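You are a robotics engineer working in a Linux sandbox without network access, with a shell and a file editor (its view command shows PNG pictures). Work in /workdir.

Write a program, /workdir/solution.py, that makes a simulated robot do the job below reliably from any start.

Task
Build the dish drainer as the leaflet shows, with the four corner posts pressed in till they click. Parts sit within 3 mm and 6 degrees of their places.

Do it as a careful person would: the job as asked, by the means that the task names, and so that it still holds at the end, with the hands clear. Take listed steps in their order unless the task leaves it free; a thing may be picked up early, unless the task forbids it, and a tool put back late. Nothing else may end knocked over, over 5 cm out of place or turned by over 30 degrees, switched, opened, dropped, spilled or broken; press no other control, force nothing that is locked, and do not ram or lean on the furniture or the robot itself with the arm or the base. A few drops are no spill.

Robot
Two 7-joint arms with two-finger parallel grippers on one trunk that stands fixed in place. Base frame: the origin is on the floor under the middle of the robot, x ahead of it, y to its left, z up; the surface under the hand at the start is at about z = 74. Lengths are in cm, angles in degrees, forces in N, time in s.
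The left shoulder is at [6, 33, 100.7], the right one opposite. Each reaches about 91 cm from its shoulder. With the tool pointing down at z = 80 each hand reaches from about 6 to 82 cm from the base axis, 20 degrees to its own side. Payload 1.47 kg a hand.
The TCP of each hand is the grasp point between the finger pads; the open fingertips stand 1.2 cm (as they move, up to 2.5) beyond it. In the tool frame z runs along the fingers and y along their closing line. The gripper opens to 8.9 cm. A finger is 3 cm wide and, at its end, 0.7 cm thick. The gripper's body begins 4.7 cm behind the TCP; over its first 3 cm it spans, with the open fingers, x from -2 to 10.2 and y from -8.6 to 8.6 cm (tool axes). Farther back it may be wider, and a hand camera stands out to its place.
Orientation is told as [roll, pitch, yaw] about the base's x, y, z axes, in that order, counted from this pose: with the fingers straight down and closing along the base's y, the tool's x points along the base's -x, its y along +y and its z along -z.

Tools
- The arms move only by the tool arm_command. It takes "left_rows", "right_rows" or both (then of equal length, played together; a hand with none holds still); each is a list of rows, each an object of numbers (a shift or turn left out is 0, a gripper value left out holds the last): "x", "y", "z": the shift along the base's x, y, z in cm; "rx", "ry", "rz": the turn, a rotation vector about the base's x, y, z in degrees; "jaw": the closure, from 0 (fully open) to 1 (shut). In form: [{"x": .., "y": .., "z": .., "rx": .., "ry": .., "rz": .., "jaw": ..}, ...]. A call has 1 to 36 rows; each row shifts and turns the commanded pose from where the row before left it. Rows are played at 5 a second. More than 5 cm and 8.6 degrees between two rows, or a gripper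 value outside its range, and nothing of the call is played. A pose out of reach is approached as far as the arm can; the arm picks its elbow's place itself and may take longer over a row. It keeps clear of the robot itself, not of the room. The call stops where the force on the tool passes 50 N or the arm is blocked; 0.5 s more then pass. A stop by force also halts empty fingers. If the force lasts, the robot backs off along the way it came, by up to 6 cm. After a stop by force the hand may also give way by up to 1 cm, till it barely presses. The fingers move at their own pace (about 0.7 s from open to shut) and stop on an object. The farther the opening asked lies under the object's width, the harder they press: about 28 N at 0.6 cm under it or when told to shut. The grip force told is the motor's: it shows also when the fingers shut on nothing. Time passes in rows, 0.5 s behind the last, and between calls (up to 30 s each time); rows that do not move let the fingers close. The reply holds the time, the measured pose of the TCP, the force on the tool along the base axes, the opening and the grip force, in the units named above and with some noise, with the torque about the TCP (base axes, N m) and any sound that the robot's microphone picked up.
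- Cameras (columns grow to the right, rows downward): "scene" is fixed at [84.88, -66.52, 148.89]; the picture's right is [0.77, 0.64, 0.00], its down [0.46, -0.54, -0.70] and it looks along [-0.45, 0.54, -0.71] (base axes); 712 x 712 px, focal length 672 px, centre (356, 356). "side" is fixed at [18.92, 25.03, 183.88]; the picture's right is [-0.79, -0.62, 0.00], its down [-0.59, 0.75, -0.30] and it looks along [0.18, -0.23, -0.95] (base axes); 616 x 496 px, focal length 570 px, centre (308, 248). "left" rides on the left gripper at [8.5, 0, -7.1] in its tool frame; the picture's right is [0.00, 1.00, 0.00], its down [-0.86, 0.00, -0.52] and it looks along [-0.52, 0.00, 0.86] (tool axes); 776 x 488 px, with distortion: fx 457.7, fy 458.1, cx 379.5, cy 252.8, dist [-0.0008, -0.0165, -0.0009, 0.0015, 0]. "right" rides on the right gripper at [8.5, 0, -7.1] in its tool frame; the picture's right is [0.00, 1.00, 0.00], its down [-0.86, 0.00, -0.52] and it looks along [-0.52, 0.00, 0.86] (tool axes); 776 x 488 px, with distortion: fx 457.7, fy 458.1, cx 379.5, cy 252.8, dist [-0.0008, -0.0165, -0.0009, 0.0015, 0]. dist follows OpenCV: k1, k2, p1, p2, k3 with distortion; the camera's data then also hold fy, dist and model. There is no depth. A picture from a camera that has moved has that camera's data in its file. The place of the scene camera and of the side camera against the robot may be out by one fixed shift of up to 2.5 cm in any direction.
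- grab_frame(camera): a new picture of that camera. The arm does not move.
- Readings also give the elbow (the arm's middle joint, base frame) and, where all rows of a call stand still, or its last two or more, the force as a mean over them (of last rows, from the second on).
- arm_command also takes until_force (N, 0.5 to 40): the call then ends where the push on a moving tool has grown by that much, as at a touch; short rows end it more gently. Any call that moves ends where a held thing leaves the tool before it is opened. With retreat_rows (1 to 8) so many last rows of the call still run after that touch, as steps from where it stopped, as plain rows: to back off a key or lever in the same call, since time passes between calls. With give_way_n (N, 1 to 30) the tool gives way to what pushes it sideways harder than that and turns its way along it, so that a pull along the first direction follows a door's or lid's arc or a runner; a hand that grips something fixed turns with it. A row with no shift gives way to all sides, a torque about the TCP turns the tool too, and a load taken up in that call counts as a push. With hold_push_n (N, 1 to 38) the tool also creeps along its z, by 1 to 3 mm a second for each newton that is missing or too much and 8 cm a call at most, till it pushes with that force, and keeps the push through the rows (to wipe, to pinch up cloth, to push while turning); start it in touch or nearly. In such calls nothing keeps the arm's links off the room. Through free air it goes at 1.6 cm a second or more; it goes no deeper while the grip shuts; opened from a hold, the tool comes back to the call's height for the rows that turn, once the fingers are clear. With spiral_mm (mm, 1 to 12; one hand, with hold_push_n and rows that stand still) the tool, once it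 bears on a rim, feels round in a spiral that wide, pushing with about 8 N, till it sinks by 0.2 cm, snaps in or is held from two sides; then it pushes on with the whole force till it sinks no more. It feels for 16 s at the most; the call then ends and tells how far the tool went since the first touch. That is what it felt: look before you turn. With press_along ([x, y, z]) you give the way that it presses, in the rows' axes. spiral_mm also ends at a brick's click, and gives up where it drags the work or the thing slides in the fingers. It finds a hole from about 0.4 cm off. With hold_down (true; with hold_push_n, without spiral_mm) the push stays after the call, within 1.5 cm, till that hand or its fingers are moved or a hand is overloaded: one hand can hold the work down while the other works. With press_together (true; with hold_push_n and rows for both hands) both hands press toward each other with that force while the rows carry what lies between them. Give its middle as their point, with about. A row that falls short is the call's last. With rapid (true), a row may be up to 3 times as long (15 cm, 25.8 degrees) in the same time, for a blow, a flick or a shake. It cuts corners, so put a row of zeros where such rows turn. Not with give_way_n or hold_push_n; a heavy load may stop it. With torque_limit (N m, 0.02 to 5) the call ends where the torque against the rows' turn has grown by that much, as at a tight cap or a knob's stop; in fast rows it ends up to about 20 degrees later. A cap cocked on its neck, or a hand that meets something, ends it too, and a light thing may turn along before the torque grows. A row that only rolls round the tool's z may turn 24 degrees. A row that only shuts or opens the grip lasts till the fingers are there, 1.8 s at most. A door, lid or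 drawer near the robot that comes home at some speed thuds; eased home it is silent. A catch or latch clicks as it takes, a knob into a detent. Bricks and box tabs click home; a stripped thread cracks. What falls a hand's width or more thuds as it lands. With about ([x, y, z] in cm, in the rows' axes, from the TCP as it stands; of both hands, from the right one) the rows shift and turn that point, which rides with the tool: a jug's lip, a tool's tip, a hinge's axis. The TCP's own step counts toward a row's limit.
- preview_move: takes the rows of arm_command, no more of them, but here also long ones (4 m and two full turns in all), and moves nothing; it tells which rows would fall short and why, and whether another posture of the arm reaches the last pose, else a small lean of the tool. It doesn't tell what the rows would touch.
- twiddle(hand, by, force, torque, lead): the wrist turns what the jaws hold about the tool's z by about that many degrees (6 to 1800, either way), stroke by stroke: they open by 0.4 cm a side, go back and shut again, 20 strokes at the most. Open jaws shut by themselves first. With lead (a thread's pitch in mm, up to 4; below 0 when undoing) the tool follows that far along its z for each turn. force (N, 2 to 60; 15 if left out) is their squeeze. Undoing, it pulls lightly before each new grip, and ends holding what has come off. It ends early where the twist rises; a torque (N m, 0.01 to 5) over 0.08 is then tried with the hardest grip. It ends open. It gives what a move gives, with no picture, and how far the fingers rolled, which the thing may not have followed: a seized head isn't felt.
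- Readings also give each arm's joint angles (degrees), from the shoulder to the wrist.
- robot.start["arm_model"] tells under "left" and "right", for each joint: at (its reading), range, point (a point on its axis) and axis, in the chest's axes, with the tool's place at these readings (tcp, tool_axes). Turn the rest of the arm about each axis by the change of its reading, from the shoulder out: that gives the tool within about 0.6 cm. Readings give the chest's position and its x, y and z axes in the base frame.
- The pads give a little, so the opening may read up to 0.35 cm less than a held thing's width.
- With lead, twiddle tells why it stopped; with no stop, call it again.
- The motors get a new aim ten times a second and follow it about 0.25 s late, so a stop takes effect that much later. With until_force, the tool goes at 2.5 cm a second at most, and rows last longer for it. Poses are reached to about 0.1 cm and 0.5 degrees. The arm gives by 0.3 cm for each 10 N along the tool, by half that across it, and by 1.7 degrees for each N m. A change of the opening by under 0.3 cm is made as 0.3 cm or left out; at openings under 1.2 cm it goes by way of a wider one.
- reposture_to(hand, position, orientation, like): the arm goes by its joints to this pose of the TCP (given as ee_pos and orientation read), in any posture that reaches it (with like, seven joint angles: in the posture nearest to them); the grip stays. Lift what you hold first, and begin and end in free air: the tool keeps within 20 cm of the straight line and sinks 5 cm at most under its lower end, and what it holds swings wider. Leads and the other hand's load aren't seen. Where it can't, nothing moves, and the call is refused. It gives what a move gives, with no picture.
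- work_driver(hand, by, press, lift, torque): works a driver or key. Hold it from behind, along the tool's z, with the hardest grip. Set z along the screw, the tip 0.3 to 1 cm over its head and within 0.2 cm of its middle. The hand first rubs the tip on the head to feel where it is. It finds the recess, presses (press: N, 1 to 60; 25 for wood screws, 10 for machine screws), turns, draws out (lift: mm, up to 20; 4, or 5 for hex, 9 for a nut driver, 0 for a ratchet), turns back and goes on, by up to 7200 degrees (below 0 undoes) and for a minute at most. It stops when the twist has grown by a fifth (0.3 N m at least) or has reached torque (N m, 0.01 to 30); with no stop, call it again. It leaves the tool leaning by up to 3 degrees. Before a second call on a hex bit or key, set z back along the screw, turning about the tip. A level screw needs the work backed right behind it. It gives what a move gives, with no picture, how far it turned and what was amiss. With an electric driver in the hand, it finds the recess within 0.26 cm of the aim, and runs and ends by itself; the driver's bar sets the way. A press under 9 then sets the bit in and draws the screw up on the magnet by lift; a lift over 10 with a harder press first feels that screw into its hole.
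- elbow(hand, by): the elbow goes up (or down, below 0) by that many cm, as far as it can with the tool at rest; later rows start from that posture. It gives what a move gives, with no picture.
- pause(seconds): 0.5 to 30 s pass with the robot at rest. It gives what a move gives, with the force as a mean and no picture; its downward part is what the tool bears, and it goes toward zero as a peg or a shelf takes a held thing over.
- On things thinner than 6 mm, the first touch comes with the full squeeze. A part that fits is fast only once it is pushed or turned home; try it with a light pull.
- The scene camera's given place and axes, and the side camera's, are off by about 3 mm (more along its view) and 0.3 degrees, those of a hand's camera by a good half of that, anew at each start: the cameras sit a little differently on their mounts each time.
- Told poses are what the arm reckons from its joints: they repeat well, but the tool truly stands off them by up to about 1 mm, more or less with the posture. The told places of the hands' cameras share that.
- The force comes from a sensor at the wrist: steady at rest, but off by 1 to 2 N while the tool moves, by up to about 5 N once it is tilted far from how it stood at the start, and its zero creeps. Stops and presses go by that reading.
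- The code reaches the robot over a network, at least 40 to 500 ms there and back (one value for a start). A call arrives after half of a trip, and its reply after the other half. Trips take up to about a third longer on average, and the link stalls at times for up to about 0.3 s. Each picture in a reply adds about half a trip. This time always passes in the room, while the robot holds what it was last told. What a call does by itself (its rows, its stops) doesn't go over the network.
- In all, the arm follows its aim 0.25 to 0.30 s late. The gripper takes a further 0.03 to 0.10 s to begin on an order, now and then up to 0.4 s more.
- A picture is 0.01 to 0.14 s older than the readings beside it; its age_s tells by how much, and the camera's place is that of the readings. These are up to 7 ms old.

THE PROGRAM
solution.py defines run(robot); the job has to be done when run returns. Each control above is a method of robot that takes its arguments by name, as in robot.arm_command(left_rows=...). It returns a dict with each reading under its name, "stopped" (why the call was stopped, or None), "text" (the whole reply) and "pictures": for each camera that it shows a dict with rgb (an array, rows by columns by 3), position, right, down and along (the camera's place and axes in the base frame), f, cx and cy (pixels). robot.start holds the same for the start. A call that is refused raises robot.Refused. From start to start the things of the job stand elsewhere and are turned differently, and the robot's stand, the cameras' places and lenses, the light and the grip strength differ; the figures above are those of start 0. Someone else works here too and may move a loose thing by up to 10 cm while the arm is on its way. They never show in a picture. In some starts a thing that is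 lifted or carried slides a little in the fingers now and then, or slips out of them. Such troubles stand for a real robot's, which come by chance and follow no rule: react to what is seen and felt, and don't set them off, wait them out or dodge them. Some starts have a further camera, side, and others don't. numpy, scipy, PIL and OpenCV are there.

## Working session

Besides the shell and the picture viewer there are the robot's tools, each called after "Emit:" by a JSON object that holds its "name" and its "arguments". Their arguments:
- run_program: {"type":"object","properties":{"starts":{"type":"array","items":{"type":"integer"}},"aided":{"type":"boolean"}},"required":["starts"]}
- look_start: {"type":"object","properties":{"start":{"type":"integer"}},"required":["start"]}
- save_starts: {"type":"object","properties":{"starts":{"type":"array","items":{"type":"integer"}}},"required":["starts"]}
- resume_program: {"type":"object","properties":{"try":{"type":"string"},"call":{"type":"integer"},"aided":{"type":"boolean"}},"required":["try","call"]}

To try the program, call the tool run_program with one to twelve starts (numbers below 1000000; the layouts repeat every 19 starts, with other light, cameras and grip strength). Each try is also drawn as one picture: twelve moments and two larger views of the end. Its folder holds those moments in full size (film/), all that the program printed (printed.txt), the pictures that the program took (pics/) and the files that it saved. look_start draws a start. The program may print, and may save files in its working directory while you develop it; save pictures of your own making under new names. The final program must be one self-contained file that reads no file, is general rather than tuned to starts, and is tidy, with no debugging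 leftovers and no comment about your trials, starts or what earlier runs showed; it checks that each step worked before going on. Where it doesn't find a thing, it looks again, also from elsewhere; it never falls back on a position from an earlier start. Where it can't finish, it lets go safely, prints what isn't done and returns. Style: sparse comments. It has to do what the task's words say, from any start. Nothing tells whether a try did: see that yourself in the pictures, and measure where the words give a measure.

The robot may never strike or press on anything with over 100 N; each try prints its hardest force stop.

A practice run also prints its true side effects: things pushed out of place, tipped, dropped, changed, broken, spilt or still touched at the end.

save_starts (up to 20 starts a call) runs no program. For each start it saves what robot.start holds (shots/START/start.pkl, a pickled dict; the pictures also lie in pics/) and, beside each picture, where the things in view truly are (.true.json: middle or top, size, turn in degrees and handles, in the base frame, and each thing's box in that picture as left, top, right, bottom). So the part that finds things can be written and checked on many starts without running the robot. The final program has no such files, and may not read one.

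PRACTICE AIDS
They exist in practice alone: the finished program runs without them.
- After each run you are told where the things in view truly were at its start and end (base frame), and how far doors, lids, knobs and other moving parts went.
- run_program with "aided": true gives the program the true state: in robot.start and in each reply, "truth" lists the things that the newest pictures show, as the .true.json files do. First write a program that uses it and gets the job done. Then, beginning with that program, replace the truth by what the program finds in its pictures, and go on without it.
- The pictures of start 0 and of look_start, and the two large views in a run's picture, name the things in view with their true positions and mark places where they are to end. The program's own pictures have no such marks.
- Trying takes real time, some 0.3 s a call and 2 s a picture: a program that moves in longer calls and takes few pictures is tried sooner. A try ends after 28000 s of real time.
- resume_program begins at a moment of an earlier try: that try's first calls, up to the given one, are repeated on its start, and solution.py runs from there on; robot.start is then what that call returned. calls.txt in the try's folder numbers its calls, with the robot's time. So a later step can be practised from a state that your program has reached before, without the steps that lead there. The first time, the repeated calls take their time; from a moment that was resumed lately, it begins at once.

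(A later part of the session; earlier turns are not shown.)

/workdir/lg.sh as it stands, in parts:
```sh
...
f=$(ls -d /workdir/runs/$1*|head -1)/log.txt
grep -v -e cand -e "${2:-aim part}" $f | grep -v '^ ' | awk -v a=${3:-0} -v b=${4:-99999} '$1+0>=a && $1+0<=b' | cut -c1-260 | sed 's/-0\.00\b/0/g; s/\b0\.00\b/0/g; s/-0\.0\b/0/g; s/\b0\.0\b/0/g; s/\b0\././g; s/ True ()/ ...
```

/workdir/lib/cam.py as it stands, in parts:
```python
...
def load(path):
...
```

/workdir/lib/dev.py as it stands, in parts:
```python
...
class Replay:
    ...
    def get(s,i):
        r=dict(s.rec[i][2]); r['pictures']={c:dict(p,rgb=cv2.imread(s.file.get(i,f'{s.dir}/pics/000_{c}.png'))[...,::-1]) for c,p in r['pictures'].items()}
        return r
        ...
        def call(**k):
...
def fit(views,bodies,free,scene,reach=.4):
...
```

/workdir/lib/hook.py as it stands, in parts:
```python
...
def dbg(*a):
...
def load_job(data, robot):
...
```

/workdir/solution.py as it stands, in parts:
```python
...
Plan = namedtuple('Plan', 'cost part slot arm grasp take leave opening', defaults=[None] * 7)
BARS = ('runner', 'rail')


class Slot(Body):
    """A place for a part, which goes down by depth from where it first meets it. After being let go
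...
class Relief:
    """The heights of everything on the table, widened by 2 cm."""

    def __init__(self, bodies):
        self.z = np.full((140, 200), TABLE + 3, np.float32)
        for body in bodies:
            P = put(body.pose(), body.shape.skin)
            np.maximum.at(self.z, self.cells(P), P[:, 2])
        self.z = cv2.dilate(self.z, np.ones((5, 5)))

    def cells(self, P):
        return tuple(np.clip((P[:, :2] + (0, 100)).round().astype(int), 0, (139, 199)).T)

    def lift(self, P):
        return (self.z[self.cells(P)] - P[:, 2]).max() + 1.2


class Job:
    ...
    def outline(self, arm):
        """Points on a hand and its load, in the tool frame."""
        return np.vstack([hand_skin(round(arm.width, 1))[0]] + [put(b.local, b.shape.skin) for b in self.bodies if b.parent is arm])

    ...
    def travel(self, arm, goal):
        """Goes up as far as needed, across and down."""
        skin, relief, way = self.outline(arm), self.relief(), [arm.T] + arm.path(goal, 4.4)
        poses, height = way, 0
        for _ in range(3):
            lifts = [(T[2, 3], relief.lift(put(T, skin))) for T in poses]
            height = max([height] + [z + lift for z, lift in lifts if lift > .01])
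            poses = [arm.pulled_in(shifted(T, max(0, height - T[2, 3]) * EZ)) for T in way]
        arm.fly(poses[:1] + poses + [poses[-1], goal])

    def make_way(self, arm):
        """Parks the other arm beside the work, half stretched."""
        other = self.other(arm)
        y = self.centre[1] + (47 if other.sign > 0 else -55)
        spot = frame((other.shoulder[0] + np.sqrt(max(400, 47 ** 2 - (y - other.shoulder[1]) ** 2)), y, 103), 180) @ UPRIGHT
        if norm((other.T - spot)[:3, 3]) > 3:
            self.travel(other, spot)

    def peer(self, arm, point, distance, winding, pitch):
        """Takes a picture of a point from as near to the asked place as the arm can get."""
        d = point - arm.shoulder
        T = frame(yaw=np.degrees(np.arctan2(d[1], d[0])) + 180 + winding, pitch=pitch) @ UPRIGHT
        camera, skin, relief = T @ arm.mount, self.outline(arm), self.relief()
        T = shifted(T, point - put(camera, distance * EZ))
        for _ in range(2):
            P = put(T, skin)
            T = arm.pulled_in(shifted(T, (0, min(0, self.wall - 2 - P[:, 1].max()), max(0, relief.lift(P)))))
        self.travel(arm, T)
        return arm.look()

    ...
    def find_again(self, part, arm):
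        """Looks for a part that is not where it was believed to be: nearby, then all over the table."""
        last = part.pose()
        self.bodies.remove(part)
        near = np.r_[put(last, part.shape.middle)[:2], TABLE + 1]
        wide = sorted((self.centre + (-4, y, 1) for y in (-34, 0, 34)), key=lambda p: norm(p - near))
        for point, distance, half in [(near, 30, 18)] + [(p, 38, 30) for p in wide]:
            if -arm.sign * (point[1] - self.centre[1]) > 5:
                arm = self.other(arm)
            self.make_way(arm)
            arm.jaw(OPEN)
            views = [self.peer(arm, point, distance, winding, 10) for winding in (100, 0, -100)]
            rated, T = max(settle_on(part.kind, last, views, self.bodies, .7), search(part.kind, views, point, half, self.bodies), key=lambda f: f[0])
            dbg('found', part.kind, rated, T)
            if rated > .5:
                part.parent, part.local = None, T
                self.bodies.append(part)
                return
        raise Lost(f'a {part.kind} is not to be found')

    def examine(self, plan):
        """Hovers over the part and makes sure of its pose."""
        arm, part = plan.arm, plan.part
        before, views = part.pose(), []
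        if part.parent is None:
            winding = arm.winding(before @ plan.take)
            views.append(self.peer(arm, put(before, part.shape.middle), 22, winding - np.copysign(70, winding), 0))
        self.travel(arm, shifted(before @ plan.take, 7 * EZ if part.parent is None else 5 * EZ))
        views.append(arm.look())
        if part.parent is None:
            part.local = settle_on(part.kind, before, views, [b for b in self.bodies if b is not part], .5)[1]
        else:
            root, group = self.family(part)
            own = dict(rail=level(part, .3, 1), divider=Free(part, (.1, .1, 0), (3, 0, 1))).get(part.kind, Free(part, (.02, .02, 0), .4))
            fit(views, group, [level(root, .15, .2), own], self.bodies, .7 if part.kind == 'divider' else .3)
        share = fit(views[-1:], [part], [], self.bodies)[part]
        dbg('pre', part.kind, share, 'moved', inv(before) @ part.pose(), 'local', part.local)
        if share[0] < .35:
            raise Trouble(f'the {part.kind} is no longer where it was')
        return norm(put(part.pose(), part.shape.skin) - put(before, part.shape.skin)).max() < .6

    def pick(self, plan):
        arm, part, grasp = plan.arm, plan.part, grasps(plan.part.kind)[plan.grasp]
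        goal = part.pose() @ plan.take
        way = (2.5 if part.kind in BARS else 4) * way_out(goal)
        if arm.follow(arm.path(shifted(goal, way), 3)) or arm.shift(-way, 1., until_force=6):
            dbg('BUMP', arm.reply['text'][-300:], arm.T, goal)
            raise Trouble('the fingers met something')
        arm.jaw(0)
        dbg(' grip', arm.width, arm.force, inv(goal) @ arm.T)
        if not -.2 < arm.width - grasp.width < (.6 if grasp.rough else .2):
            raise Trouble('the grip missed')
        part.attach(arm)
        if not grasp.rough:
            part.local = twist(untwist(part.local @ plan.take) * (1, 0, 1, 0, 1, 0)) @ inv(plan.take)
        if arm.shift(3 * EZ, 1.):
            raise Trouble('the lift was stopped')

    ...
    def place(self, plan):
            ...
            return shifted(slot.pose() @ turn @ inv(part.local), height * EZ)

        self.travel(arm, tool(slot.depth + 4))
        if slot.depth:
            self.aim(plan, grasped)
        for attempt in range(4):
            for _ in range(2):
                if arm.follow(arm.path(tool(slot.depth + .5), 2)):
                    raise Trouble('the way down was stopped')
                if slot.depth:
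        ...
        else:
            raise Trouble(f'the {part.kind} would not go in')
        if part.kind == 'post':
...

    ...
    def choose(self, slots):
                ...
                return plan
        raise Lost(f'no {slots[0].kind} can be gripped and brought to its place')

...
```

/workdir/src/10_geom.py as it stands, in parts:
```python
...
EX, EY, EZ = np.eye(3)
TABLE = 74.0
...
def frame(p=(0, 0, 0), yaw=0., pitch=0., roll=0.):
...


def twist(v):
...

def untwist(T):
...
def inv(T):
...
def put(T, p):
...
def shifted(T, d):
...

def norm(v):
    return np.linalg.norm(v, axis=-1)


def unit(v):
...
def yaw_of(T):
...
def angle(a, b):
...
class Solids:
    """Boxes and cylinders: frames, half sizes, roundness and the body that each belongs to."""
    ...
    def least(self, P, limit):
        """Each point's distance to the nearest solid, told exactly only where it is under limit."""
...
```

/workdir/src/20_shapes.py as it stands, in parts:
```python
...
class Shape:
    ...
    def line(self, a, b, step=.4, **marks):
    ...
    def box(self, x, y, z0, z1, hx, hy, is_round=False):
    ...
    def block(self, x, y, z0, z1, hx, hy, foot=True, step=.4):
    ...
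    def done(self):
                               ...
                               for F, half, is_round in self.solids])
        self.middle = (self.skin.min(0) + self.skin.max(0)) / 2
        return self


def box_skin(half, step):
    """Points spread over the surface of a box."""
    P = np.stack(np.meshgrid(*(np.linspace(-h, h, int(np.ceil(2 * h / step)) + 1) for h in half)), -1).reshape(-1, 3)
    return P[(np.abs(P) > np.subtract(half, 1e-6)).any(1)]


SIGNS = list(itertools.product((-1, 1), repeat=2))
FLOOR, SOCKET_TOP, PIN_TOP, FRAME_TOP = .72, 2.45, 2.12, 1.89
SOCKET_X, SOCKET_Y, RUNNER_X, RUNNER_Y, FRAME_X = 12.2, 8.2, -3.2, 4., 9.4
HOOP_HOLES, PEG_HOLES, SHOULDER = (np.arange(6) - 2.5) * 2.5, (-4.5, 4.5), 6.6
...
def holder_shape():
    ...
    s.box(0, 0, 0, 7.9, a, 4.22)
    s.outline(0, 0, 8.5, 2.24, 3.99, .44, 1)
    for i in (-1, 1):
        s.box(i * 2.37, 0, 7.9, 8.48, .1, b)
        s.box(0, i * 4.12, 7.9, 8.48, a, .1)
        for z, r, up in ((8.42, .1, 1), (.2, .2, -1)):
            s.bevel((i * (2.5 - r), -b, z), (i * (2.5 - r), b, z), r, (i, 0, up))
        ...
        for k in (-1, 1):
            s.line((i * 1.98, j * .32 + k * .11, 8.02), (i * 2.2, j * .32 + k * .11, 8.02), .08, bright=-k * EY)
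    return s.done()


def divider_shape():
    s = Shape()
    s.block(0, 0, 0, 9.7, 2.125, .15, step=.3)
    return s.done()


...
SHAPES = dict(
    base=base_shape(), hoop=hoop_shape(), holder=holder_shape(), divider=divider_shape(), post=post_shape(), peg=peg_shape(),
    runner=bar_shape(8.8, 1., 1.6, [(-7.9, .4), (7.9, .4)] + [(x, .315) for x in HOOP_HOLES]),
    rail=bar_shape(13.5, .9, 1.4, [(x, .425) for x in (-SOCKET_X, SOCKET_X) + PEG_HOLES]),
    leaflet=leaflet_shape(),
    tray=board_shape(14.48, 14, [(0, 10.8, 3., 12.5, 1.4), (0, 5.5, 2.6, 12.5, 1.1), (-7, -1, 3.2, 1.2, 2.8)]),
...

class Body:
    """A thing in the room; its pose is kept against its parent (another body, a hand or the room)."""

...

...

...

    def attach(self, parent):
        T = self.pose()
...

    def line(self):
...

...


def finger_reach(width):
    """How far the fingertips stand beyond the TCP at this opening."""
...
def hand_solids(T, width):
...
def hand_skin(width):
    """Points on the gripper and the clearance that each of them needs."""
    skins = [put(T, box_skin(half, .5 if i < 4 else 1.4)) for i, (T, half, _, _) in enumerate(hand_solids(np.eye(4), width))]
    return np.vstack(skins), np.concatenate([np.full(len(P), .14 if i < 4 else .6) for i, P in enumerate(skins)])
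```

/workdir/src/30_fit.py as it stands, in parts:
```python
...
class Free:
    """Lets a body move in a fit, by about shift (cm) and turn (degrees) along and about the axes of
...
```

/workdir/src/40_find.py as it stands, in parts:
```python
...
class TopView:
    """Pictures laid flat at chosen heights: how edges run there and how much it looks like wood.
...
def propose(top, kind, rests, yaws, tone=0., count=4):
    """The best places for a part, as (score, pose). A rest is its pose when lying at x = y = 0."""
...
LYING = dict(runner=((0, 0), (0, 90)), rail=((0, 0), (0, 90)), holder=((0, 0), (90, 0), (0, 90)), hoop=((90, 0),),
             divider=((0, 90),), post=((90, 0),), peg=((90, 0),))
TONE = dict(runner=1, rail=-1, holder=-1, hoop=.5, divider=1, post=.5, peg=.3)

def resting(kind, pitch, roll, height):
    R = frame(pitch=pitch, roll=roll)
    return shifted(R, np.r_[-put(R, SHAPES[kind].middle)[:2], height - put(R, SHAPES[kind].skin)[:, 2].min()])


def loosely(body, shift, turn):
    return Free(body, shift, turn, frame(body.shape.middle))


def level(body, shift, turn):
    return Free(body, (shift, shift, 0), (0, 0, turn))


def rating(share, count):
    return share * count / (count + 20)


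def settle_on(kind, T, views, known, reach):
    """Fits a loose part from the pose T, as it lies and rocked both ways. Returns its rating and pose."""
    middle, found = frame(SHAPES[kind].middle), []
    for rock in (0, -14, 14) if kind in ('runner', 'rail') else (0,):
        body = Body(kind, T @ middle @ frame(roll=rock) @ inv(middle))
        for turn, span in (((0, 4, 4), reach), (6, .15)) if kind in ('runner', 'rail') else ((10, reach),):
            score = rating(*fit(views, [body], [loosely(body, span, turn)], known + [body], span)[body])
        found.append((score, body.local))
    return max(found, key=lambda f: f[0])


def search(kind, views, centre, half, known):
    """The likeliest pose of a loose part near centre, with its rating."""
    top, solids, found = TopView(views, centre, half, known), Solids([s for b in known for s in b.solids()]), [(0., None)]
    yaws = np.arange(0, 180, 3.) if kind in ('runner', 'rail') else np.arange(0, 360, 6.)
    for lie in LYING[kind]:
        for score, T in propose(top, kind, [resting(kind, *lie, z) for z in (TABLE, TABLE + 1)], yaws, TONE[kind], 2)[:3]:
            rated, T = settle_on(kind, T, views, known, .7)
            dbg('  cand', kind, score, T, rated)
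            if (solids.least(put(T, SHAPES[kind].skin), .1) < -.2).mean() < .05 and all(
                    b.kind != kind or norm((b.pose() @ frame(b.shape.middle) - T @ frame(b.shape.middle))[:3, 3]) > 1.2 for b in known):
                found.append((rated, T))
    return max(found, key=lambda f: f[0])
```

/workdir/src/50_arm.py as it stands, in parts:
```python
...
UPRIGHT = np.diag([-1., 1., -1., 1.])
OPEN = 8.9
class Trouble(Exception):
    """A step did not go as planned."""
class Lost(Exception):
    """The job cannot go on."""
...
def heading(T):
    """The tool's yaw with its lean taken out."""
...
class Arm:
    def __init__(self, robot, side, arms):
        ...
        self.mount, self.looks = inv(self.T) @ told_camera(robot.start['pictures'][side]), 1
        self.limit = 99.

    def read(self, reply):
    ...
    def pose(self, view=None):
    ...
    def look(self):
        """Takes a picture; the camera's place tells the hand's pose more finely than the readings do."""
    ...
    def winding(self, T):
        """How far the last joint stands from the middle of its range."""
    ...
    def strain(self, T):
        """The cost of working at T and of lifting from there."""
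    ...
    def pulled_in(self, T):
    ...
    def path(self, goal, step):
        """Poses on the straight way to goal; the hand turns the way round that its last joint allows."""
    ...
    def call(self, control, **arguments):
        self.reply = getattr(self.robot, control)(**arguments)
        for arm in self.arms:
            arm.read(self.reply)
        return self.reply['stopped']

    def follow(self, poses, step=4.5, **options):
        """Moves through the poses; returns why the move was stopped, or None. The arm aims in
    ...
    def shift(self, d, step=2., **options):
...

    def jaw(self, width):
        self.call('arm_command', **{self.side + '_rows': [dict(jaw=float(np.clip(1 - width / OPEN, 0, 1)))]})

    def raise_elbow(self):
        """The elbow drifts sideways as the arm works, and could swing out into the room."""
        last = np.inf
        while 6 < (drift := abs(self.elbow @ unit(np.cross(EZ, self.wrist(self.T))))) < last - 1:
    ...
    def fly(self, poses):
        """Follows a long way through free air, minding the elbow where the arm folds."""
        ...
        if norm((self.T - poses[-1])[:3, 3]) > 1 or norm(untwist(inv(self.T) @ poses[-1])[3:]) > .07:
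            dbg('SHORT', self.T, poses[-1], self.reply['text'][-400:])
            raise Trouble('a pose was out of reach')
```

```bash
cd /workdir && cp -r src src_v1 && python - <<'E'
s=open('src/20_shapes.py').read()
s=s.replace("""    s.outline(0, 0, 8.5, 2.24, 3.99, .44, 1)
    for i in (-1, 1):
        s.box(i * 2.37, 0, 7.9, 8.48, .1, b)
        s.box(0, i * 4.12, 7.9, 8.48, a, .1)
        for z, r, up in ((8.42, .1, 1), (.2, .2, -1)):""","""    s.outline(0, 0, 8.5, 2.19, 3.94, .26, 1)
    for i in (-1, 1):
        s.box(i * 2.37, 0, 7.9, 8.4, .08, b)
        s.box(0, i * 4.12, 7.9, 8.4, a, .08)
        for z, r, up in ((8.37, .13, 1), (.3, .3, -1)):""")
s=s.replace("j * .32 + k * .11, 8.02), (i * 2.2, j * .32 + k * .11, 8.02)","j * .32 + k * .13, 8.08), (i * 2.2, j * .32 + k * .13, 8.08)")
s=s.replace("s.block(0, 0, 0, 9.7, 2.125, .15, step=.3)","s.block(0, 0, 0, 9.85, 2.125, .15, step=.3)")
s=s.replace("""        self.middle = (self.skin.min(0) + self.skin.max(0)) / 2
        return self
""","""        self.middle = (self.skin.min(0) + self.skin.max(0)) / 2
        return self

    def lowest(self, T):
        def bottom(F, half, is_round):
            slope = np.abs(F[2, :3])
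            return F[2, 3] - slope[2] * half[2] - (half[0] * norm(slope[:2]) if is_round else slope[:2] @ half[:2])
        return min(bottom(T @ F, half, is_round) for F, half, is_round in self.solids)
""")
s=s.replace("""np.full(len(P), .14 if i < 4 else .6)""","""np.full(len(P), .11 if i < 4 else .6)""")
s=s.replace("""class Body:""","""BARS = ('runner', 'rail')


class Body:""")
s=s.replace("""    def attach(self, parent):""","""    def middle(self):
        return put(self.pose(), self.shape.middle)

    def attach(self, parent):""")
open('src/20_shapes.py','w').write(s)

s=open('src/10_geom.py').read()
s=s.replace("""def norm(v):""","""def turned(T, R, point):
    \"\"\"T turned by R about a point, both given in the frame that T stands in.\"\"\"
    return frame(point) @ R @ frame(np.negative(point)) @ T


def norm(v):""")
open('src/10_geom.py','w').write(s)

s=open('src/40_find.py').read()
s=s[:s.index('def resting(')]+'''def resting(kind, pitch, roll, height):
    R = frame(pitch=pitch, roll=roll)
    return shifted(R, np.r_[-put(R, SHAPES[kind].middle)[:2], height - SHAPES[kind].lowest(R)])


def loosely(body, shift, turn):
    return Free(body, shift, turn, frame(body.shape.middle))


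def level(body, shift, turn):
    return Free(body, (shift, shift, 0), (0, 0, turn), inv(body.pose()) @ frame(body.middle()))


def rating(share, count):
    return share * count / (count + 20)


def sunk(shape, T, solids, depth):
    """The share of a part's surface that would lie inside other things."""
    return (solids.least(put(T, shape.skin), .1) < -depth).mean()


def flattened(shape, T, solids):
    """The pose like T in which a part lies flat on the table, in the base or on a board."""
    up = max(np.vstack([T[:3, :3].T, -T[:3, :3].T]), key=lambda axis: axis[2])
    T = turned(T, twist(np.r_[0, 0, 0, unit(np.cross(up, EZ)) * np.radians(angle(up, EZ))]), put(T, shape.middle))
    poses = [shifted(T, (TABLE + z - shape.lowest(T)) * EZ) for z in (0, FLOOR, 1)]
    return min(poses, key=lambda U: sunk(shape, U, solids, .05))


def settle_on(kind, T, views, known, reach):
    """Fits a loose part from the pose T: freely, rocked both ways and flat. Returns its rating and pose."""
    shape, found = SHAPES[kind], []
    for rock in (0, -14, 14) if kind in BARS else (0,):
        body = Body(kind, T @ turned(np.eye(4), frame(roll=rock), shape.middle))
        for turn, span in (((0, 4, 4), reach), (6, .15)) if kind in BARS else ((10, reach),):
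            score = rating(*fit(views, [body], [loosely(body, span, turn)], known + [body], span)[body])
        found.append((score, body.local))
    best = max(found, key=lambda f: f[0])
    body = Body(kind, flattened(shape, best[1], Solids([s for b in known for s in b.solids()])))
    if norm(body.middle() - put(best[1], shape.middle)) < .6:
        score = rating(*fit(views, [body], [level(body, .3, 3)], known + [body], .3)[body])
        if score > best[0] - .03:
            return score, body.local
    return best


def search(kind, views, centre, half, known):
    """The likeliest pose of a loose part near centre, with its rating."""
    shape, top, found = SHAPES[kind], TopView(views, centre, half, known), [(0., None)]
    solids = Solids([s for b in known for s in b.solids()])
    yaws = np.arange(0, 180, 3.) if kind in BARS else np.arange(0, 360, 6.)
    for lie in LYING[kind]:
        for score, start in propose(top, kind, [resting(kind, *lie, z) for z in (TABLE, TABLE + 1)], yaws, TONE[kind], 2)[:3]:
            for yaw in (0, 180) if kind in ('post', 'peg', 'holder') and any(lie) else (0,):
                rated, T = settle_on(kind, turned(start, frame(yaw=yaw), put(start, shape.middle)), views, known, .7)
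                dbg('  cand', kind, score, T, rated)
                if sunk(shape, T, solids, .2) < .05 and all(norm(b.middle() - put(T, shape.middle)) > 1.2 for b in known if b.kind == kind):
                    found.append((rated, T))
    return max(found, key=lambda f: f[0])
'''
open('src/40_find.py','w').write(s)

s=open('src/50_arm.py').read()
s=s.replace("""        self.limit = 99.
""","""        self.limit, self.heard = 99., ''
""")
s=s.replace("""        self.reply = getattr(self.robot, control)(**arguments)
        for arm in self.arms:
            arm.read(self.reply)
        return self.reply['stopped']
""","""        reply = getattr(self.robot, control)(**arguments)
        for arm in self.arms:
            arm.read(reply)
        self.heard += str(reply.get('heard', ''))
        return reply['stopped']
""")
s=s.replace(", self.reply['text'][-400:])",")")
s=s.replace("""    def jaw(self, width):
        self.call('arm_command', **{self.side + '_rows': [dict(jaw=float(np.clip(1 - width / OPEN, 0, 1)))]})
""","""    def jaw(self, width):
        self.call('arm_command', **{self.side + '_rows': [dict(jaw=float(np.clip(1 - width / OPEN, 0, 1)))]})

    def feel_in(self, width):
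        return self.call('arm_command', **{self.side + '_rows': [dict(z=0)] * 2}, hold_push_n=8, spiral_mm=width, press_along=[0, 0, -1])
""")
open('src/50_arm.py','w').write(s)
E
cat > src/60_plan.py <<'E'


# ---------------------------------------------------------------- choosing grips

# A grasp holds the tool's pose on the part. A rough one only serves to pass the part on or set it down anew.
Grasp = namedtuple('Grasp', 'cost pose width rough')
Plan = namedtuple('Plan', 'cost part slot arm grasp take leave opening', defaults=[None] * 7)


class Slot(Body):
    """A place for a part, which goes down by depth from where it first meets it.
    One without a parent is in the air, where the other hand takes the part over."""

    def __init__(self, kind, local, parent, depth=0.):
        super().__init__(kind, local, parent)
        self.depth = depth


@functools.cache
def symmetries(kind):
    flips = (0, 180) if kind in BARS + ('divider',) else (0,)
    return [turned(np.eye(4), frame(yaw=yaw, roll=flip), SHAPES[kind].middle)
            for yaw in range(0, 360, 15 if kind in ('post', 'peg') else 180) for flip in flips]


def apart(part, slot):
    """How far a part is from a place: the shift of its middle and its turn."""
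    errors = (untwist(inv(slot.pose() @ S) @ part.pose()) for S in symmetries(part.kind))
    return norm(part.middle() - slot.middle()), min(np.degrees(norm(e[3:5 if part.kind in ('post', 'peg') else 6])) for e in errors)


@functools.cache
def bearings(kind):
    """The ways to hold a part out so that the two hands can meet on it, each from its own side."""
    found = []
    for tilt, R in itertools.product((45, 0), Rotation.create_group('O').as_rotvec()):
        T = frame(roll=tilt) @ twist(np.r_[0, 0, 0, R]) @ frame(-SHAPES[kind].middle)
        if not any(np.allclose(T @ S, U, atol=.01) for S in symmetries(kind) for U in found):
            found.append(T)
    return found


@functools.cache
def grasps(kind):
    found = []

    def add(F, width, cost=0., depth=1.1, leans=(0, 12, 24, 35, 45, -12, -24, -40), rolls=(0,), rough=False):
        """The jaws close along F's y, and the fingertips come down to its origin."""
        for lean, roll in itertools.product(leans, rolls):
            a, b = np.radians(np.abs([lean, roll]))
            G = F @ frame((0, 0, depth * np.cos(a) + 1.5 * np.sin(a) + (width / 2 + 1.15) * np.sin(b)), 0, lean, roll)
            price = cost + (lean / 22) ** 2 * (1 if lean > 0 else 3) + (roll / 12) ** 2
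            found.append(Grasp(price, G @ UPRIGHT @ frame((0, 0, depth - finger_reach(width))), width, rough))

    def lying(F, width, cost=0., depth=.5, leans=(0, 12, 24, -12)):
        for yaw in (0, 180):
            add(F @ frame(yaw=yaw), width, cost, depth, leans, rough=True)

    if kind in BARS:
        hx, hy, hz = SHAPES[kind].solids[0][1]
        for x in np.array((0, -.3, .3, -.6, .6)) * hx:
            for low in (.3, .7, 1.):
                add(frame((x, 0, low)), 2 * hy, abs(x) / 4 + 3 * (low - .3), .65)
            add(frame((x, 0, .2)), 2 * hy, abs(x) / 4, .65, (0, 15, 30), (-19, -12, 12, 19), True)
            for low in (.4, 1.1):
                add(frame((x, low - hy, hz), roll=-90), 2 * hz, abs(x) / 8 + 2 * low, .65, (0, 12, 24, 35, -12), rough=True)
    elif kind == 'hoop':
        for lean in (0, 12, 24, 35, 45, -12, -24, -40):
            add(frame((0, 0, 7.55 - .012 * abs(lean)), 90), .6, leans=(lean,))
        for a, y in itertools.product((-25, 0, 30), (-4, 4)):
            leg = frame((0, 0, 4.05), roll=max(a, 0) * np.sign(y)) @ frame((-.18, y, min(a, 0) / 12), pitch=90)
            lying(leg, .6, abs(a) / 30, .2, (0, 8, 16, -8))
    elif kind == 'holder':
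        add(frame((0, 0, 6), 90), 5.)
        lying(frame((0, 0, 2.6), 90) @ frame((1.8, 0, 0), pitch=90), 5., 0, 1.1)
        lying(frame((0, 0, 2.6), pitch=90), 8.5, 3, 1.1)
        lying(frame((0, 0, 2.5), 90, roll=180), 5., 0, 1.1)
    elif kind == 'divider':
        add(frame((0, 0, 8.1)), .3)
        lying(frame((0, 0, 4), 90) @ frame((-.03, 0, 0), pitch=90), 4.25, 0, .15, (0, 8, -8))
        add(frame((0, 0, 4), 90) @ frame((.8, 0, 0), pitch=90), .3, 9, 1.1, (), rough=True)
    else:
        width, low, top = (1.4, 4.3, 5.4) if kind == 'post' else (1.3, 3.9, 4.8)
        add(frame((0, 0, low)), width)
        for z, cost in ((2, 0), (.9 if kind == 'post' else 1.3, 1), (top, 0)):
            lying(frame((.2 - width / 2, 0, z), pitch=90), width, cost)
    return sorted(found, key=lambda g: g.cost)


def release_width(grasp):
    return min(max(grasp.width + .8, 1.3), OPEN)


def way_out(T, in_air=False):
    """The direction in which open fingers slide off a part: straight back, or as nearly up as can be."""
    return -T[:3, 2] if in_air else unit(EZ - T[2, 1] * T[:3, 1])


class Planner:
    """Finds the arm and the grasp that suit both where a part is and where it is to go.
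    giver tells the arm that holds the part out, if any, with its pose and opening."""

    def __init__(self, arms, solids, failed, giver=None):
        self.arms, self.solids, self.failed, self.giver = arms, solids, failed, giver
        self.choices, self.fits, self.around = (functools.cache(f) for f in (self._choices, self._fits, self._around))

    def in_air(self, body):
        return body.parent is None if isinstance(body, Slot) else bool(self.giver)

    def _choices(self, arm, body, g):
        T, G = body.pose(), grasps(body.kind)[g].pose
        tools = [T @ S @ G for S in symmetries(body.kind)]
        costs = [(arm.strain(U), s) for s, U in enumerate(tools) if not self.in_air(body) or -arm.sign * U[1, 2] > .35]
        return sorted(c for c in costs if c[0] < np.inf)

    def _around(self, body):
        solids = [s for s in self.solids if s[3] is not body]
        if self.giver and not isinstance(body, Slot):
            solids += [(T, half + .35, False, None) for T, half, _, _ in hand_solids(*self.giver[1:])]
        return Solids(solids).near(body.middle(), 24)

    def _fits(self, body, g, s, width):
        T = body.pose() @ symmetries(body.kind)[s] @ grasps(body.kind)[g].pose
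        skin, need = hand_skin(width)
        way = way_out(T, self.in_air(body))
        return not any((self.around(body).least(put(T, skin) + rise * way, .6) < need).any() for rise in (0, 1, 2.5, 5))

    def best(self, arm, body, g, widths):
        for extra, width in zip((0, 1.5), widths):
            for cost, s in self.choices(arm, body, g):
                if self.fits(body, g, s, width):
                    return cost + extra, symmetries(body.kind)[s] @ grasps(body.kind)[g].pose, width

    def plan(self, part, slot, rough=False):
        found = Plan(np.inf)
        arms = [arm for arm in self.arms if not self.giver or arm is not self.giver[0]]
        for (g, grasp), arm in itertools.product(enumerate(grasps(part.kind)), arms):
            cost = grasp.cost + 2 * self.failed.count((part, arm, g))
            if cost >= found.cost or grasp.rough > rough or not self.choices(arm, part, g) or not self.choices(arm, slot, g):
                continue
            if cost + self.choices(arm, part, g)[0][0] + self.choices(arm, slot, g)[0][0] < found.cost:
                take = self.best(arm, part, g, np.minimum(grasp.width + np.array([1.7, .9]), OPEN))
                leave = take and self.best(arm, slot, g, (release_width(grasp),))
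                if leave and cost + take[0] + leave[0] < found.cost:
                    found = Plan(cost + take[0] + leave[0], part, slot, arm, g, take[1], leave[1], take[2])
        return found

    def route(self, part, slot, spots, moves):
        """The first of so many moves that bring a part to its slot by way of spots, costed as a whole."""
        if moves == 1:
            return self.plan(part, slot)
        found = Plan(np.inf)
        for first in sorted((self.plan(part, spot, True) for spot in spots), key=lambda p: p.cost):
            if first.cost < found.cost:
                spot, width = first.slot, grasps(part.kind)[first.grasp].width
                giver = (first.arm, spot.pose() @ first.leave, width) if spot.parent is None else None
                then = Planner(self.arms, [s for s in self.solids if s[3] is not part], [], giver)
                cost = first.cost + then.route(Body(part.kind, spot.pose()), slot, spots, moves - 1).cost
                found = min(found, first._replace(cost=cost), key=lambda p: p.cost)
        return found
E
python - <<'E'
s=open('/workdir/src/60_plan.py').read()
s=s.replace("""        add(frame((0, 0, 4), 90) @ frame((.8, 0, 0), pitch=90), .3, 9, 1.1, (), rough=True)
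""","")
open('/workdir/src/60_plan.py','w').write(s)
E
cat > src/70_job.py <<'E'


# ---------------------------------------------------------------- moving about and finding things

# What stands ready on each board, and how deep it sits there.
STOCK = dict(
    rack=[('hoop', frame((8, (i - 2.5) * 4.1, 1.2), 90), 2.2) for i in range(6)],
    tray=[('divider', frame((-7, -1, 1.2), 90), 2.)] + [('rail', frame((0, y, 1)), 0) for y in (-7.4, -12.2)]
    + [(kind, frame((x, y, z)), depth) for kind, y, z, depth in (('peg', 5.5, 1.4, 1.2), ('post', 10.8, 1.2, 1.8))
       for x in (-10.5, -3.5, 3.5, 10.5)])


class Relief:
    """The heights of everything on the table, widened by 2 cm."""

    def __init__(self, bodies):
        self.z = np.full((140, 200), TABLE + 3, np.float32)
        for body in bodies:
            P = put(body.pose(), body.shape.skin)
            np.maximum.at(self.z, self.cells(P), P[:, 2])
        self.z = cv2.dilate(self.z, np.ones((5, 5)))

    def cells(self, P):
        return tuple(np.clip((P[:, :2] + (0, 100)).round().astype(int), 0, (139, 199)).T)

    def lift(self, P):
        return (self.z[self.cells(P)] - P[:, 2]).max() + 1.2


def hand_on(part):
    return part.parent if isinstance(part.parent, Arm) else None


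class Bench:
    """What is known of the table, and the moves that need only that."""

    def __init__(self, robot):
        self.robot, self.arms, self.bodies, self.homes, self.boards = robot, [], [], [], []
        self.arms += [Arm(robot, side, self.arms) for side in ('right', 'left')]
        self.centre, self.wall = np.array([55, 0, TABLE]), 50.

    def add(self, kind, local, parent=None):
        self.bodies.append(Body(kind, local, parent))
        return self.bodies[-1]

    def but(self, bodies):
        return [b for b in self.bodies if b not in bodies]

    def family(self, body):
        root = body.line()[-1]
        return root, [b for b in self.bodies if root in b.line()]

    def other(self, arm):
        return self.arms[1 - self.arms.index(arm)]

    def outline(self, arm):
        """Points on a hand and its load, in the tool frame."""
        return np.vstack([hand_skin(round(arm.width, 1))[0]] + [put(b.local, b.shape.skin) for b in self.bodies if b.parent is arm])

    def relief(self):
        return Relief([b for b in self.bodies if not hand_on(b)])

    def travel(self, arm, goal):
        """Goes up as far as needed, across and down."""
        skin, relief, way = self.outline(arm), self.relief(), [arm.T] + arm.path(goal, 4.4)
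        poses, height = way, 0
        for _ in range(3):
            lifts = [(T[2, 3], relief.lift(put(T, skin))) for T in poses]
            height = max([height] + [z + lift for z, lift in lifts if lift > .01])
            poses = [arm.pulled_in(shifted(T, max(0, height - T[2, 3]) * EZ)) for T in way]
        arm.fly(poses[:1] + poses + [poses[-1], goal])

    def make_way(self, arm):
        """Parks the other arm beside the work, half stretched."""
        other = self.other(arm)
        y = self.centre[1] + (47 if other.sign > 0 else -55)
        spot = frame((other.shoulder[0] + np.sqrt(max(400, 47 ** 2 - (y - other.shoulder[1]) ** 2)), y, 103), 180) @ UPRIGHT
        if norm((other.T - spot)[:3, 3]) > 3:
            self.travel(other, spot)

    def peer(self, arm, point, distance, winding, pitch):
        """Takes a picture of a point from as near to the asked place as the arm can get."""
        d = point - arm.shoulder
        T = frame(yaw=np.degrees(np.arctan2(d[1], d[0])) + 180 + winding, pitch=pitch) @ UPRIGHT
        camera, skin, relief = T @ arm.mount, self.outline(arm), self.relief()
        T = shifted(T, point - put(camera, distance * EZ))
        for _ in range(2):
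            P = put(T, skin)
            T = arm.pulled_in(shifted(T, (0, min(0, self.wall - 2 - P[:, 1].max()), max(0, relief.lift(P)))))
        self.travel(arm, T)
        return arm.look()

    def look_round(self, arm, point, distance):
        """Three pictures of a point from different sides."""
        self.make_way(arm)
        stations = ((-100, 5), (0, 15), (100, 5))[::1 if arm.winding(arm.T) < 0 else -1]
        return [self.peer(arm, point, distance, winding, pitch) for winding, pitch in stations]

    def locate(self, root, views, half, spread, tone=0.):
        """Finds the base, a board or the leaflet near its supposed pose. Tells whether it fits there."""
        group = self.family(root)[1]
        top, yaws = TopView(views, root.local[:3, 3], half, self.but(group)), yaw_of(root.local) + np.arange(-spread, spread + 1, 1.5)
        root.local = propose(top, root.kind, [frame((0, 0, TABLE))], yaws, tone, 1)[0][1]
        fit(views, [root], [level(root, .5, 2)], self.bodies, .5)
        share = fit(views, group, [level(root, .2, 1)] + [Free(v.slack, .04, 0) for v in views], self.bodies, .3)[root][0]
        dbg('fixture', root.kind, root.local, share)
        return share > .45

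    def relocate(self, root, arm, point):
        for distance in (38, 46):
            if self.locate(root, self.look_round(arm, point, distance), 26, 45):
                return
        raise Lost(f'the {root.kind} is not to be found')

    def survey(self):
        right, left = self.arms
        first = [arm.view(self.robot.start['pictures'][arm.side]) for arm in self.arms]
        base = self.base = self.add('base', frame(self.centre, -90))
        if not self.locate(base, first, (34, 36), 21):
            base.local = frame(self.centre, -90)
            self.relocate(base, right, self.centre - (8, 0, 0))
        centre = self.centre = base.local[:3, 3].copy()
        self.wall, right.limit, left.limit = centre[1] + 61, centre[1] + 21, 29 - centre[1]
        leaflet, missing = self.add('leaflet', frame(centre + (16, 0, 0))), []
        for arm, kind, loose in zip(self.arms, ('tray', 'rack'), (['holder'], ['runner'] * 2)):
            views = self.look_round(arm, centre, 30)
            share = fit(views, [base], [Free(arm.lens, .25, .3), level(base, .3, .5)] + [Free(v.slack, .04, 0) for v in views], self.bodies, .5)
            dbg('lens', arm.lens.local, base.local, share[base])
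            first += views
            middle = centre + (-2, arm.sign * 34, 0)
            views = self.look_round(arm, middle, 38)
            board = self.add(kind, frame(middle))
            self.boards.append(board)
            for part, local, depth in STOCK[kind]:
                self.homes.append(Slot(part, local, board, depth))
                self.add(part, local, board)
            if not self.locate(board, views, 26, 24):
                board.local = frame(middle)
                self.relocate(board, arm, middle)
            for part in loose:
                rated, T = search(part, views, middle, 32, self.bodies)
                dbg('loose', part, T, rated)
                if rated > .55:
                    self.add(part, T)
                else:
                    missing.append((Body(part, frame(middle - (10, arm.sign * 14, 0))), arm))
        leaflet.local = frame(centre + (20, 0, 0))
        if not self.locate(leaflet, first, (14, 34), 12, 1):
            leaflet.local = frame(centre + (16, 0, 0))
        for part, arm in missing:
            self.find(part, arm)

    def find(self, part, arm):
        """Looks for a part that is not where it was believed to be: nearby, then all over the table."""
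        last, self.bodies = part.pose(), self.but([part])
        near, best = np.r_[part.middle()[:2], TABLE + 1], (0., None)
        wide = sorted((self.centre + (-5, y, 1) for y in (-42, -15, 15, 42)), key=lambda p: norm(p - near))
        for point, distance, half in [(near, 32, 22)] + [(p, 38, 28) for p in wide]:
            if -arm.sign * (point[1] - self.centre[1]) > 5:
                arm = self.other(arm)
            arm.jaw(OPEN)
            views = self.look_round(arm, point, distance)
            found = [settle_on(part.kind, last, views, self.bodies, .7)] if point is near else []
            best = max(best, *found, search(part.kind, views, point, half, self.bodies), key=lambda f: f[0])
            dbg('found', part.kind, *best)
            if best[0] > .55:
                break
        if best[0] < .4:
            raise Lost(f'a {part.kind} is not to be found')
        part.parent, part.local = None, best[1]
        self.bodies.append(part)


# ---------------------------------------------------------------- the job

class Job(Bench):
    def __init__(self, robot):
        super().__init__(robot)
        self.slots, self.placed, self.clicked, self.failed, self.plan = {}, {}, set(), [], None

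    def planner(self, part=None):
        room = [(frame((50, 0, TABLE - 10)), (100, 200, 10), False, None), (frame((50, self.wall + 10, 100)), (100, 10, 100), False, None)]
        arm = part and hand_on(part)
        return Planner(self.arms, room + [s for b in self.bodies for s in b.solids()], self.failed, arm and (arm, arm.T, arm.width))

    def spots(self, part):
        """Free places on the boards where a part can be set down."""
        spots = [home for home in self.homes if home.kind == part.kind and home.depth]
        if part.kind in BARS + ('holder',):
            places = [(-6, y, 0) for y in (-10, -5, 0, 5, 10)] + [(x, y, 90) for x in (-11, -7, -3) for y in (-3, 3)]
            spots += [Slot(part.kind, frame((x, y, 1), yaw), board) for board in self.boards for x, y, yaw in places]
        free = []
        for spot in spots:
            solids = [s for b in self.but([part]) for s in b.solids() if b is not spot.parent or not spot.depth and s[0][2, 3] > TABLE + 1]
            if Solids(solids).least(put(spot.pose(), spot.shape.skin), 1).min() > .9:
                free.append(spot)
        return free

    def meetings(self, part):
        """Places in the air where a part can change hands."""
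        relief = self.relief()
        poses = [shifted(T, (min(self.centre[0], 48), self.centre[1] / 2, 0)) for T in bearings(part.kind)]
        return [Slot(part.kind, shifted(T, (relief.lift(put(T, part.shape.skin)) + 5) * EZ), None) for T in poses]

    def choose(self, slots):
        parts = [b for b in self.but(self.placed.values()) if b.kind == slots[0].kind]
        parts = [p for p in parts if hand_on(p)] or parts
        planner = self.planner(parts[0])
        plans = [[planner.plan(p, s) for s in slots] for p in parts]
        costs = np.array([[min(p.cost, 99) for p in row] for row in plans])
        pairs = sorted(zip(*linear_sum_assignment(costs)), key=lambda k: costs[k])
        if costs[pairs[0]] < 99:
            return plans[pairs[0][0]][pairs[0][1]]
        for moves, (i, j) in itertools.product((2, 3), pairs):
            plan = planner.route(parts[i], slots[j], self.spots(parts[i]) + self.meetings(parts[i]), moves)
            if plan.arm:
                return plan
        raise Lost(f'no {slots[0].kind} can be gripped and brought to its place')

    def examine(self, plan):
        """Hovers over the part and makes sure of its pose. Tells whether the plan still holds."""
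        arm, part, giver = plan.arm, plan.part, hand_on(plan.part)
        before = part.pose()
        goal = before @ plan.take
        if giver:
            self.travel(arm, shifted(goal, 14 * way_out(goal, True)))
            views = [arm.look()]
            arm.shift(-9 * way_out(goal, True))
        elif part.parent is None:
            views = [self.peer(arm, part.middle(), 22, arm.winding(goal) - np.copysign(70, arm.winding(goal)), 0)]
            self.travel(arm, shifted(goal, 7 * EZ))
        else:
            views = []
            self.travel(arm, shifted(goal, 5 * EZ))
        views.append(arm.look())
        if len(views) > 1:
            T = settle_on(part.kind, before, views, self.but([part]), .7 if giver else .5)[1]
            part.local = inv(giver.T) @ T if giver else T
        else:
            root, group = self.family(part)
            own = dict(rail=level(part, .3, 1), divider=Free(part, (.1, .1, 0), (3, 0, 1))).get(part.kind, Free(part, (.02, .02, 0), .4))
            shares = fit(views, group, [level(root, .15, .2), own], self.bodies, .7 if part.kind == 'divider' else .3)
            if max(shares[root][0], shares[part][0]) < .4:
                self.relocate(root, arm, root.local[:3, 3].copy())
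                return False
        share = fit(views[-1:], [part], [], self.bodies)[part]
        dbg('pre', part.kind, share, 'moved', inv(before) @ part.pose(), 'local', part.local)
        if share[0] < .4:
            raise Trouble(f'the {part.kind} is no longer where it was')
        steady = norm(put(part.pose(), part.shape.skin) - put(before, part.shape.skin)).max() < .6
        if giver and not steady:
            arm.shift(9 * way_out(goal, True))
        return steady

    def pick(self, plan):
        arm, part, giver, grasp = plan.arm, plan.part, hand_on(plan.part), grasps(plan.part.kind)[plan.grasp]
        goal = part.pose() @ plan.take
        way, start = way_out(goal, giver), 2.5 if part.kind in BARS or grasp.rough else 4
        thin = grasp.rough and not giver and part.kind in ('hoop', 'divider')
        if arm.follow(arm.path(shifted(goal, start * way), 3)) or arm.shift((.5 * thin - start) * way, 1., until_force=6):
            dbg('BUMP', arm.T, goal)
            raise Trouble('the fingers met something')
        if thin:
            growth = finger_reach(grasp.width) - finger_reach(plan.opening)
            arm.shift(-(.9 + growth) * way, .12, until_force=3)
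            arm.shift((.07 + growth) * way)
        arm.jaw(0)
        dbg(' grip', arm.width, arm.force, inv(goal) @ arm.T)
        if not -.25 < arm.width - grasp.width < (.6 if grasp.rough else .2):
            raise Trouble('the grip missed')
        part.attach(arm)
        if not grasp.rough:
            part.local = twist(untwist(part.local @ plan.take) * (1, 0, 1, 0, 1, 0)) @ inv(plan.take)
        if giver:
            giver.jaw(min(giver.width + 1.2, OPEN))
            giver.shift(14 * way_out(giver.T, True))
            self.make_way(arm)
        elif arm.shift(3 * EZ, 1.):
            raise Trouble('the lift was stopped')

    def aim(self, plan, grasped):
        """Looks at the held part and at its place, and corrects both. Returns how the part is now
        taken to be grasped, which changes only where it has plainly slid."""
        arm, part = plan.arm, plan.part
        if arm.width < grasps(part.kind)[plan.grasp].width - .2:
            raise Trouble(f'the {part.kind} has slipped out')
        view, (root, group) = arm.look(), self.family(plan.slot)
        pivot = frame(put(plan.take, 1.4 * EZ), heading(plan.take))
        part.local = grasped
        grip, base = Free(part, (.05, .03, 0), (.5, 0, .3), pivot), level(root, .1, .1)
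        shares = fit([view], group + [part], [grip, base], self.bodies, .3)
        if shares[root][0] < .4:
            share = fit([view], group, [level(root, .5, 2)], self.bodies, 1.1)[root][0]
            dbg(' aim again', share, root.local)
            if share < .4:
                hover = inv(root.local) @ arm.T
                self.relocate(root, arm, root.local[:3, 3].copy())
                self.travel(arm, root.local @ hover)
                return grasped
        found = [(shares[part][0] + .13, part.local)]
        for sink, pitch in itertools.product((0, .6, 1.2), (0, -7, 7, -15, 15)):
            part.local = grasped @ pivot @ frame((0, 0, -sink), pitch=pitch) @ inv(pivot)
            wide = Free(part, (.4, .05, .4), (1, 5, .5), pivot)
            found.append((fit([view], [part], [wide], self.bodies, .5 if sink or pitch else .3)[part][0], part.local))
            if max(found[0][0] - .13, found[1][0]) > .62:
                break
        best = max(found, key=lambda f: f[0])
        part.local = best[1]
        dbg(' aim part' if best is found[0] else ' SLID', shares[part], 'base', shares[root], base.x[:2], 'wide', max(f[0] for f in found[1:]), len(found), inv(grasped @ pivot) @ part.local @ pivot)
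        return grasped if best is found[0] else part.local

    def corner_first(self, arm, tool):
        """Dips one corner of the holder into the frame and draws it into the frame's corner."""
        corner = np.array([2.5, -4.25, 0])
        inward = -np.sign(corner)
        for offset, height, tilt, step in ((.25, 1.6, 1, 1.), (.25, .8, 1, .2), (-.14, .8, 1, .1), (-.14, .5, 1, .1), (-.04, .4, 0, .1)):
            goal = tool(frame(offset * inward + height * EZ) @ turned(np.eye(4), frame(pitch=5 * tilt, roll=4 * tilt), corner))
            stopped = arm.follow(arm.path(goal, step), until_force=4) if height == .8 and offset > 0 else arm.follow(arm.path(goal, step))
            dbg('  corner', (arm.T - goal)[:3, 3], arm.force, bool(stopped))

    def lower(self, plan):
        """Lets the held part down into its slot, looking again and feeling for the way where it catches."""
        arm, part, slot = plan.arm, plan.part, plan.slot
        turn, grasped = plan.leave @ inv(plan.take), part.local

        def tool(offset):
            return slot.pose() @ offset @ turn @ inv(part.local)

        self.travel(arm, tool(frame((slot.depth + 4) * EZ)))
        grasped = self.aim(plan, grasped)
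        for attempt in range(4):
            for _ in range(2):
                if arm.follow(arm.path(tool(frame((slot.depth + .5) * EZ)), 2)):
                    raise Trouble('the way down was stopped')
                grasped = self.aim(plan, grasped)
                goal = tool(frame((slot.depth + .5) * EZ))
                if np.abs(untwist(goal @ inv(arm.T))[3:]).max() < np.radians(.6) and norm((goal - arm.T)[:3, 3]) < .3:
                    break
            miss = (slot.pose() - part.pose() @ inv(turn))[:3, 3] * (1, 1, 0)
            if part.kind == 'holder' and slot.depth:
                self.corner_first(arm, tool)
            elif np.abs(miss).max() > .05:
                arm.shift(miss)
            seat = tool(np.eye(4))[2, 3]
            stopped = arm.shift((seat - 1 - arm.T[2, 3]) * EZ, .25, until_force=6)
            dbg(' down', attempt, 'miss', miss[:2], 'short', arm.T[2, 3] - seat, arm.force, bool(stopped))
            if arm.T[2, 3] - seat > .3 and slot.depth and part.kind != 'holder':
                before = arm.T
                stopped = arm.feel_in(2 if part.kind == 'divider' else 3)
                dbg(' spiral', arm.T[2, 3] - seat, (arm.T - before)[:3, 3], arm.force, str(stopped)[30:70])
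            if arm.T[2, 3] - seat < .3 or not slot.depth:
                return
            arm.shift((seat + slot.depth + .5 - arm.T[2, 3]) * EZ, 1.)
        raise Trouble(f'the {part.kind} would not go in')

    def place(self, plan):
        arm, part, slot = plan.arm, plan.part, plan.slot
        if slot.parent is None:
            return self.travel(arm, slot.pose() @ plan.leave)
        arm.heard = ''
        self.lower(plan)
        if part.kind == 'post' and slot.parent is self.base:
            for force in (18, 35):
                if 'snap' not in arm.heard:
                    arm.shift(-1.5 * EZ, .15, until_force=force)
                    dbg(' press', force, arm.force, arm.heard)
            if 'snap' in arm.heard:
                self.clicked.add(slot)
        arm.jaw(release_width(grasps(part.kind)[plan.grasp]))
        part.parent, part.local = slot.parent, slot.local
        if part.kind == 'hoop':
            arm.jaw(.85)
        arm.shift(6 * way_out(arm.T), 1.5)
        if not slot.depth:
            part.attach(None)

    def measure(self, slot, views):
        """Fits the part in a slot, within the play that it has there. Tells how well it shows."""
        part, found = self.placed[slot], []
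        for lean in (0, -4, 4) if part.kind == 'hoop' else (0,):
            part.local = slot.local @ turned(np.eye(4), frame(pitch=lean), .8 * EZ)
            play = Free(part, (.03, .03, 0), (.2, 2, .3), frame(.8 * EZ)) if part.kind == 'hoop' else Free(part, (.04, .04, 0), .3)
            found.append((*fit(views, [part], [play], self.bodies, .3)[part], part.local))
        share, count, part.local = max(found, key=lambda f: f[0])
        dbg(' check', part.kind, share, count, inv(slot.local) @ part.local)
        if part.kind not in ('hoop', 'holder'):
            part.local = slot.local
        return share, count

    def straighten(self, slot):
        """Brings a leaning hoop upright between nearly shut fingers."""
        hoop = self.placed[slot]
        planner = Planner(self.arms, [s for s in self.planner().solids if s[3] is None or s[3].kind != 'hoop'], [])
        plan = planner.plan(Body('hoop', slot.pose()), slot)
        arm = plan.arm
        if not arm:
            return
        self.make_way(arm)
        arm.jaw(1.4)
        self.travel(arm, shifted(slot.pose() @ plan.take, 5 * EZ))
        for attempt in range(3):
            view = arm.look()
            fit([view], self.family(slot)[1], [level(self.base, .1, .1)], self.bodies, .3)
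            if self.measure(slot, [view])[0] < .4 or apart(hoop, slot)[1] < 2 or attempt == 2:
                return
            arm.jaw(1.4)
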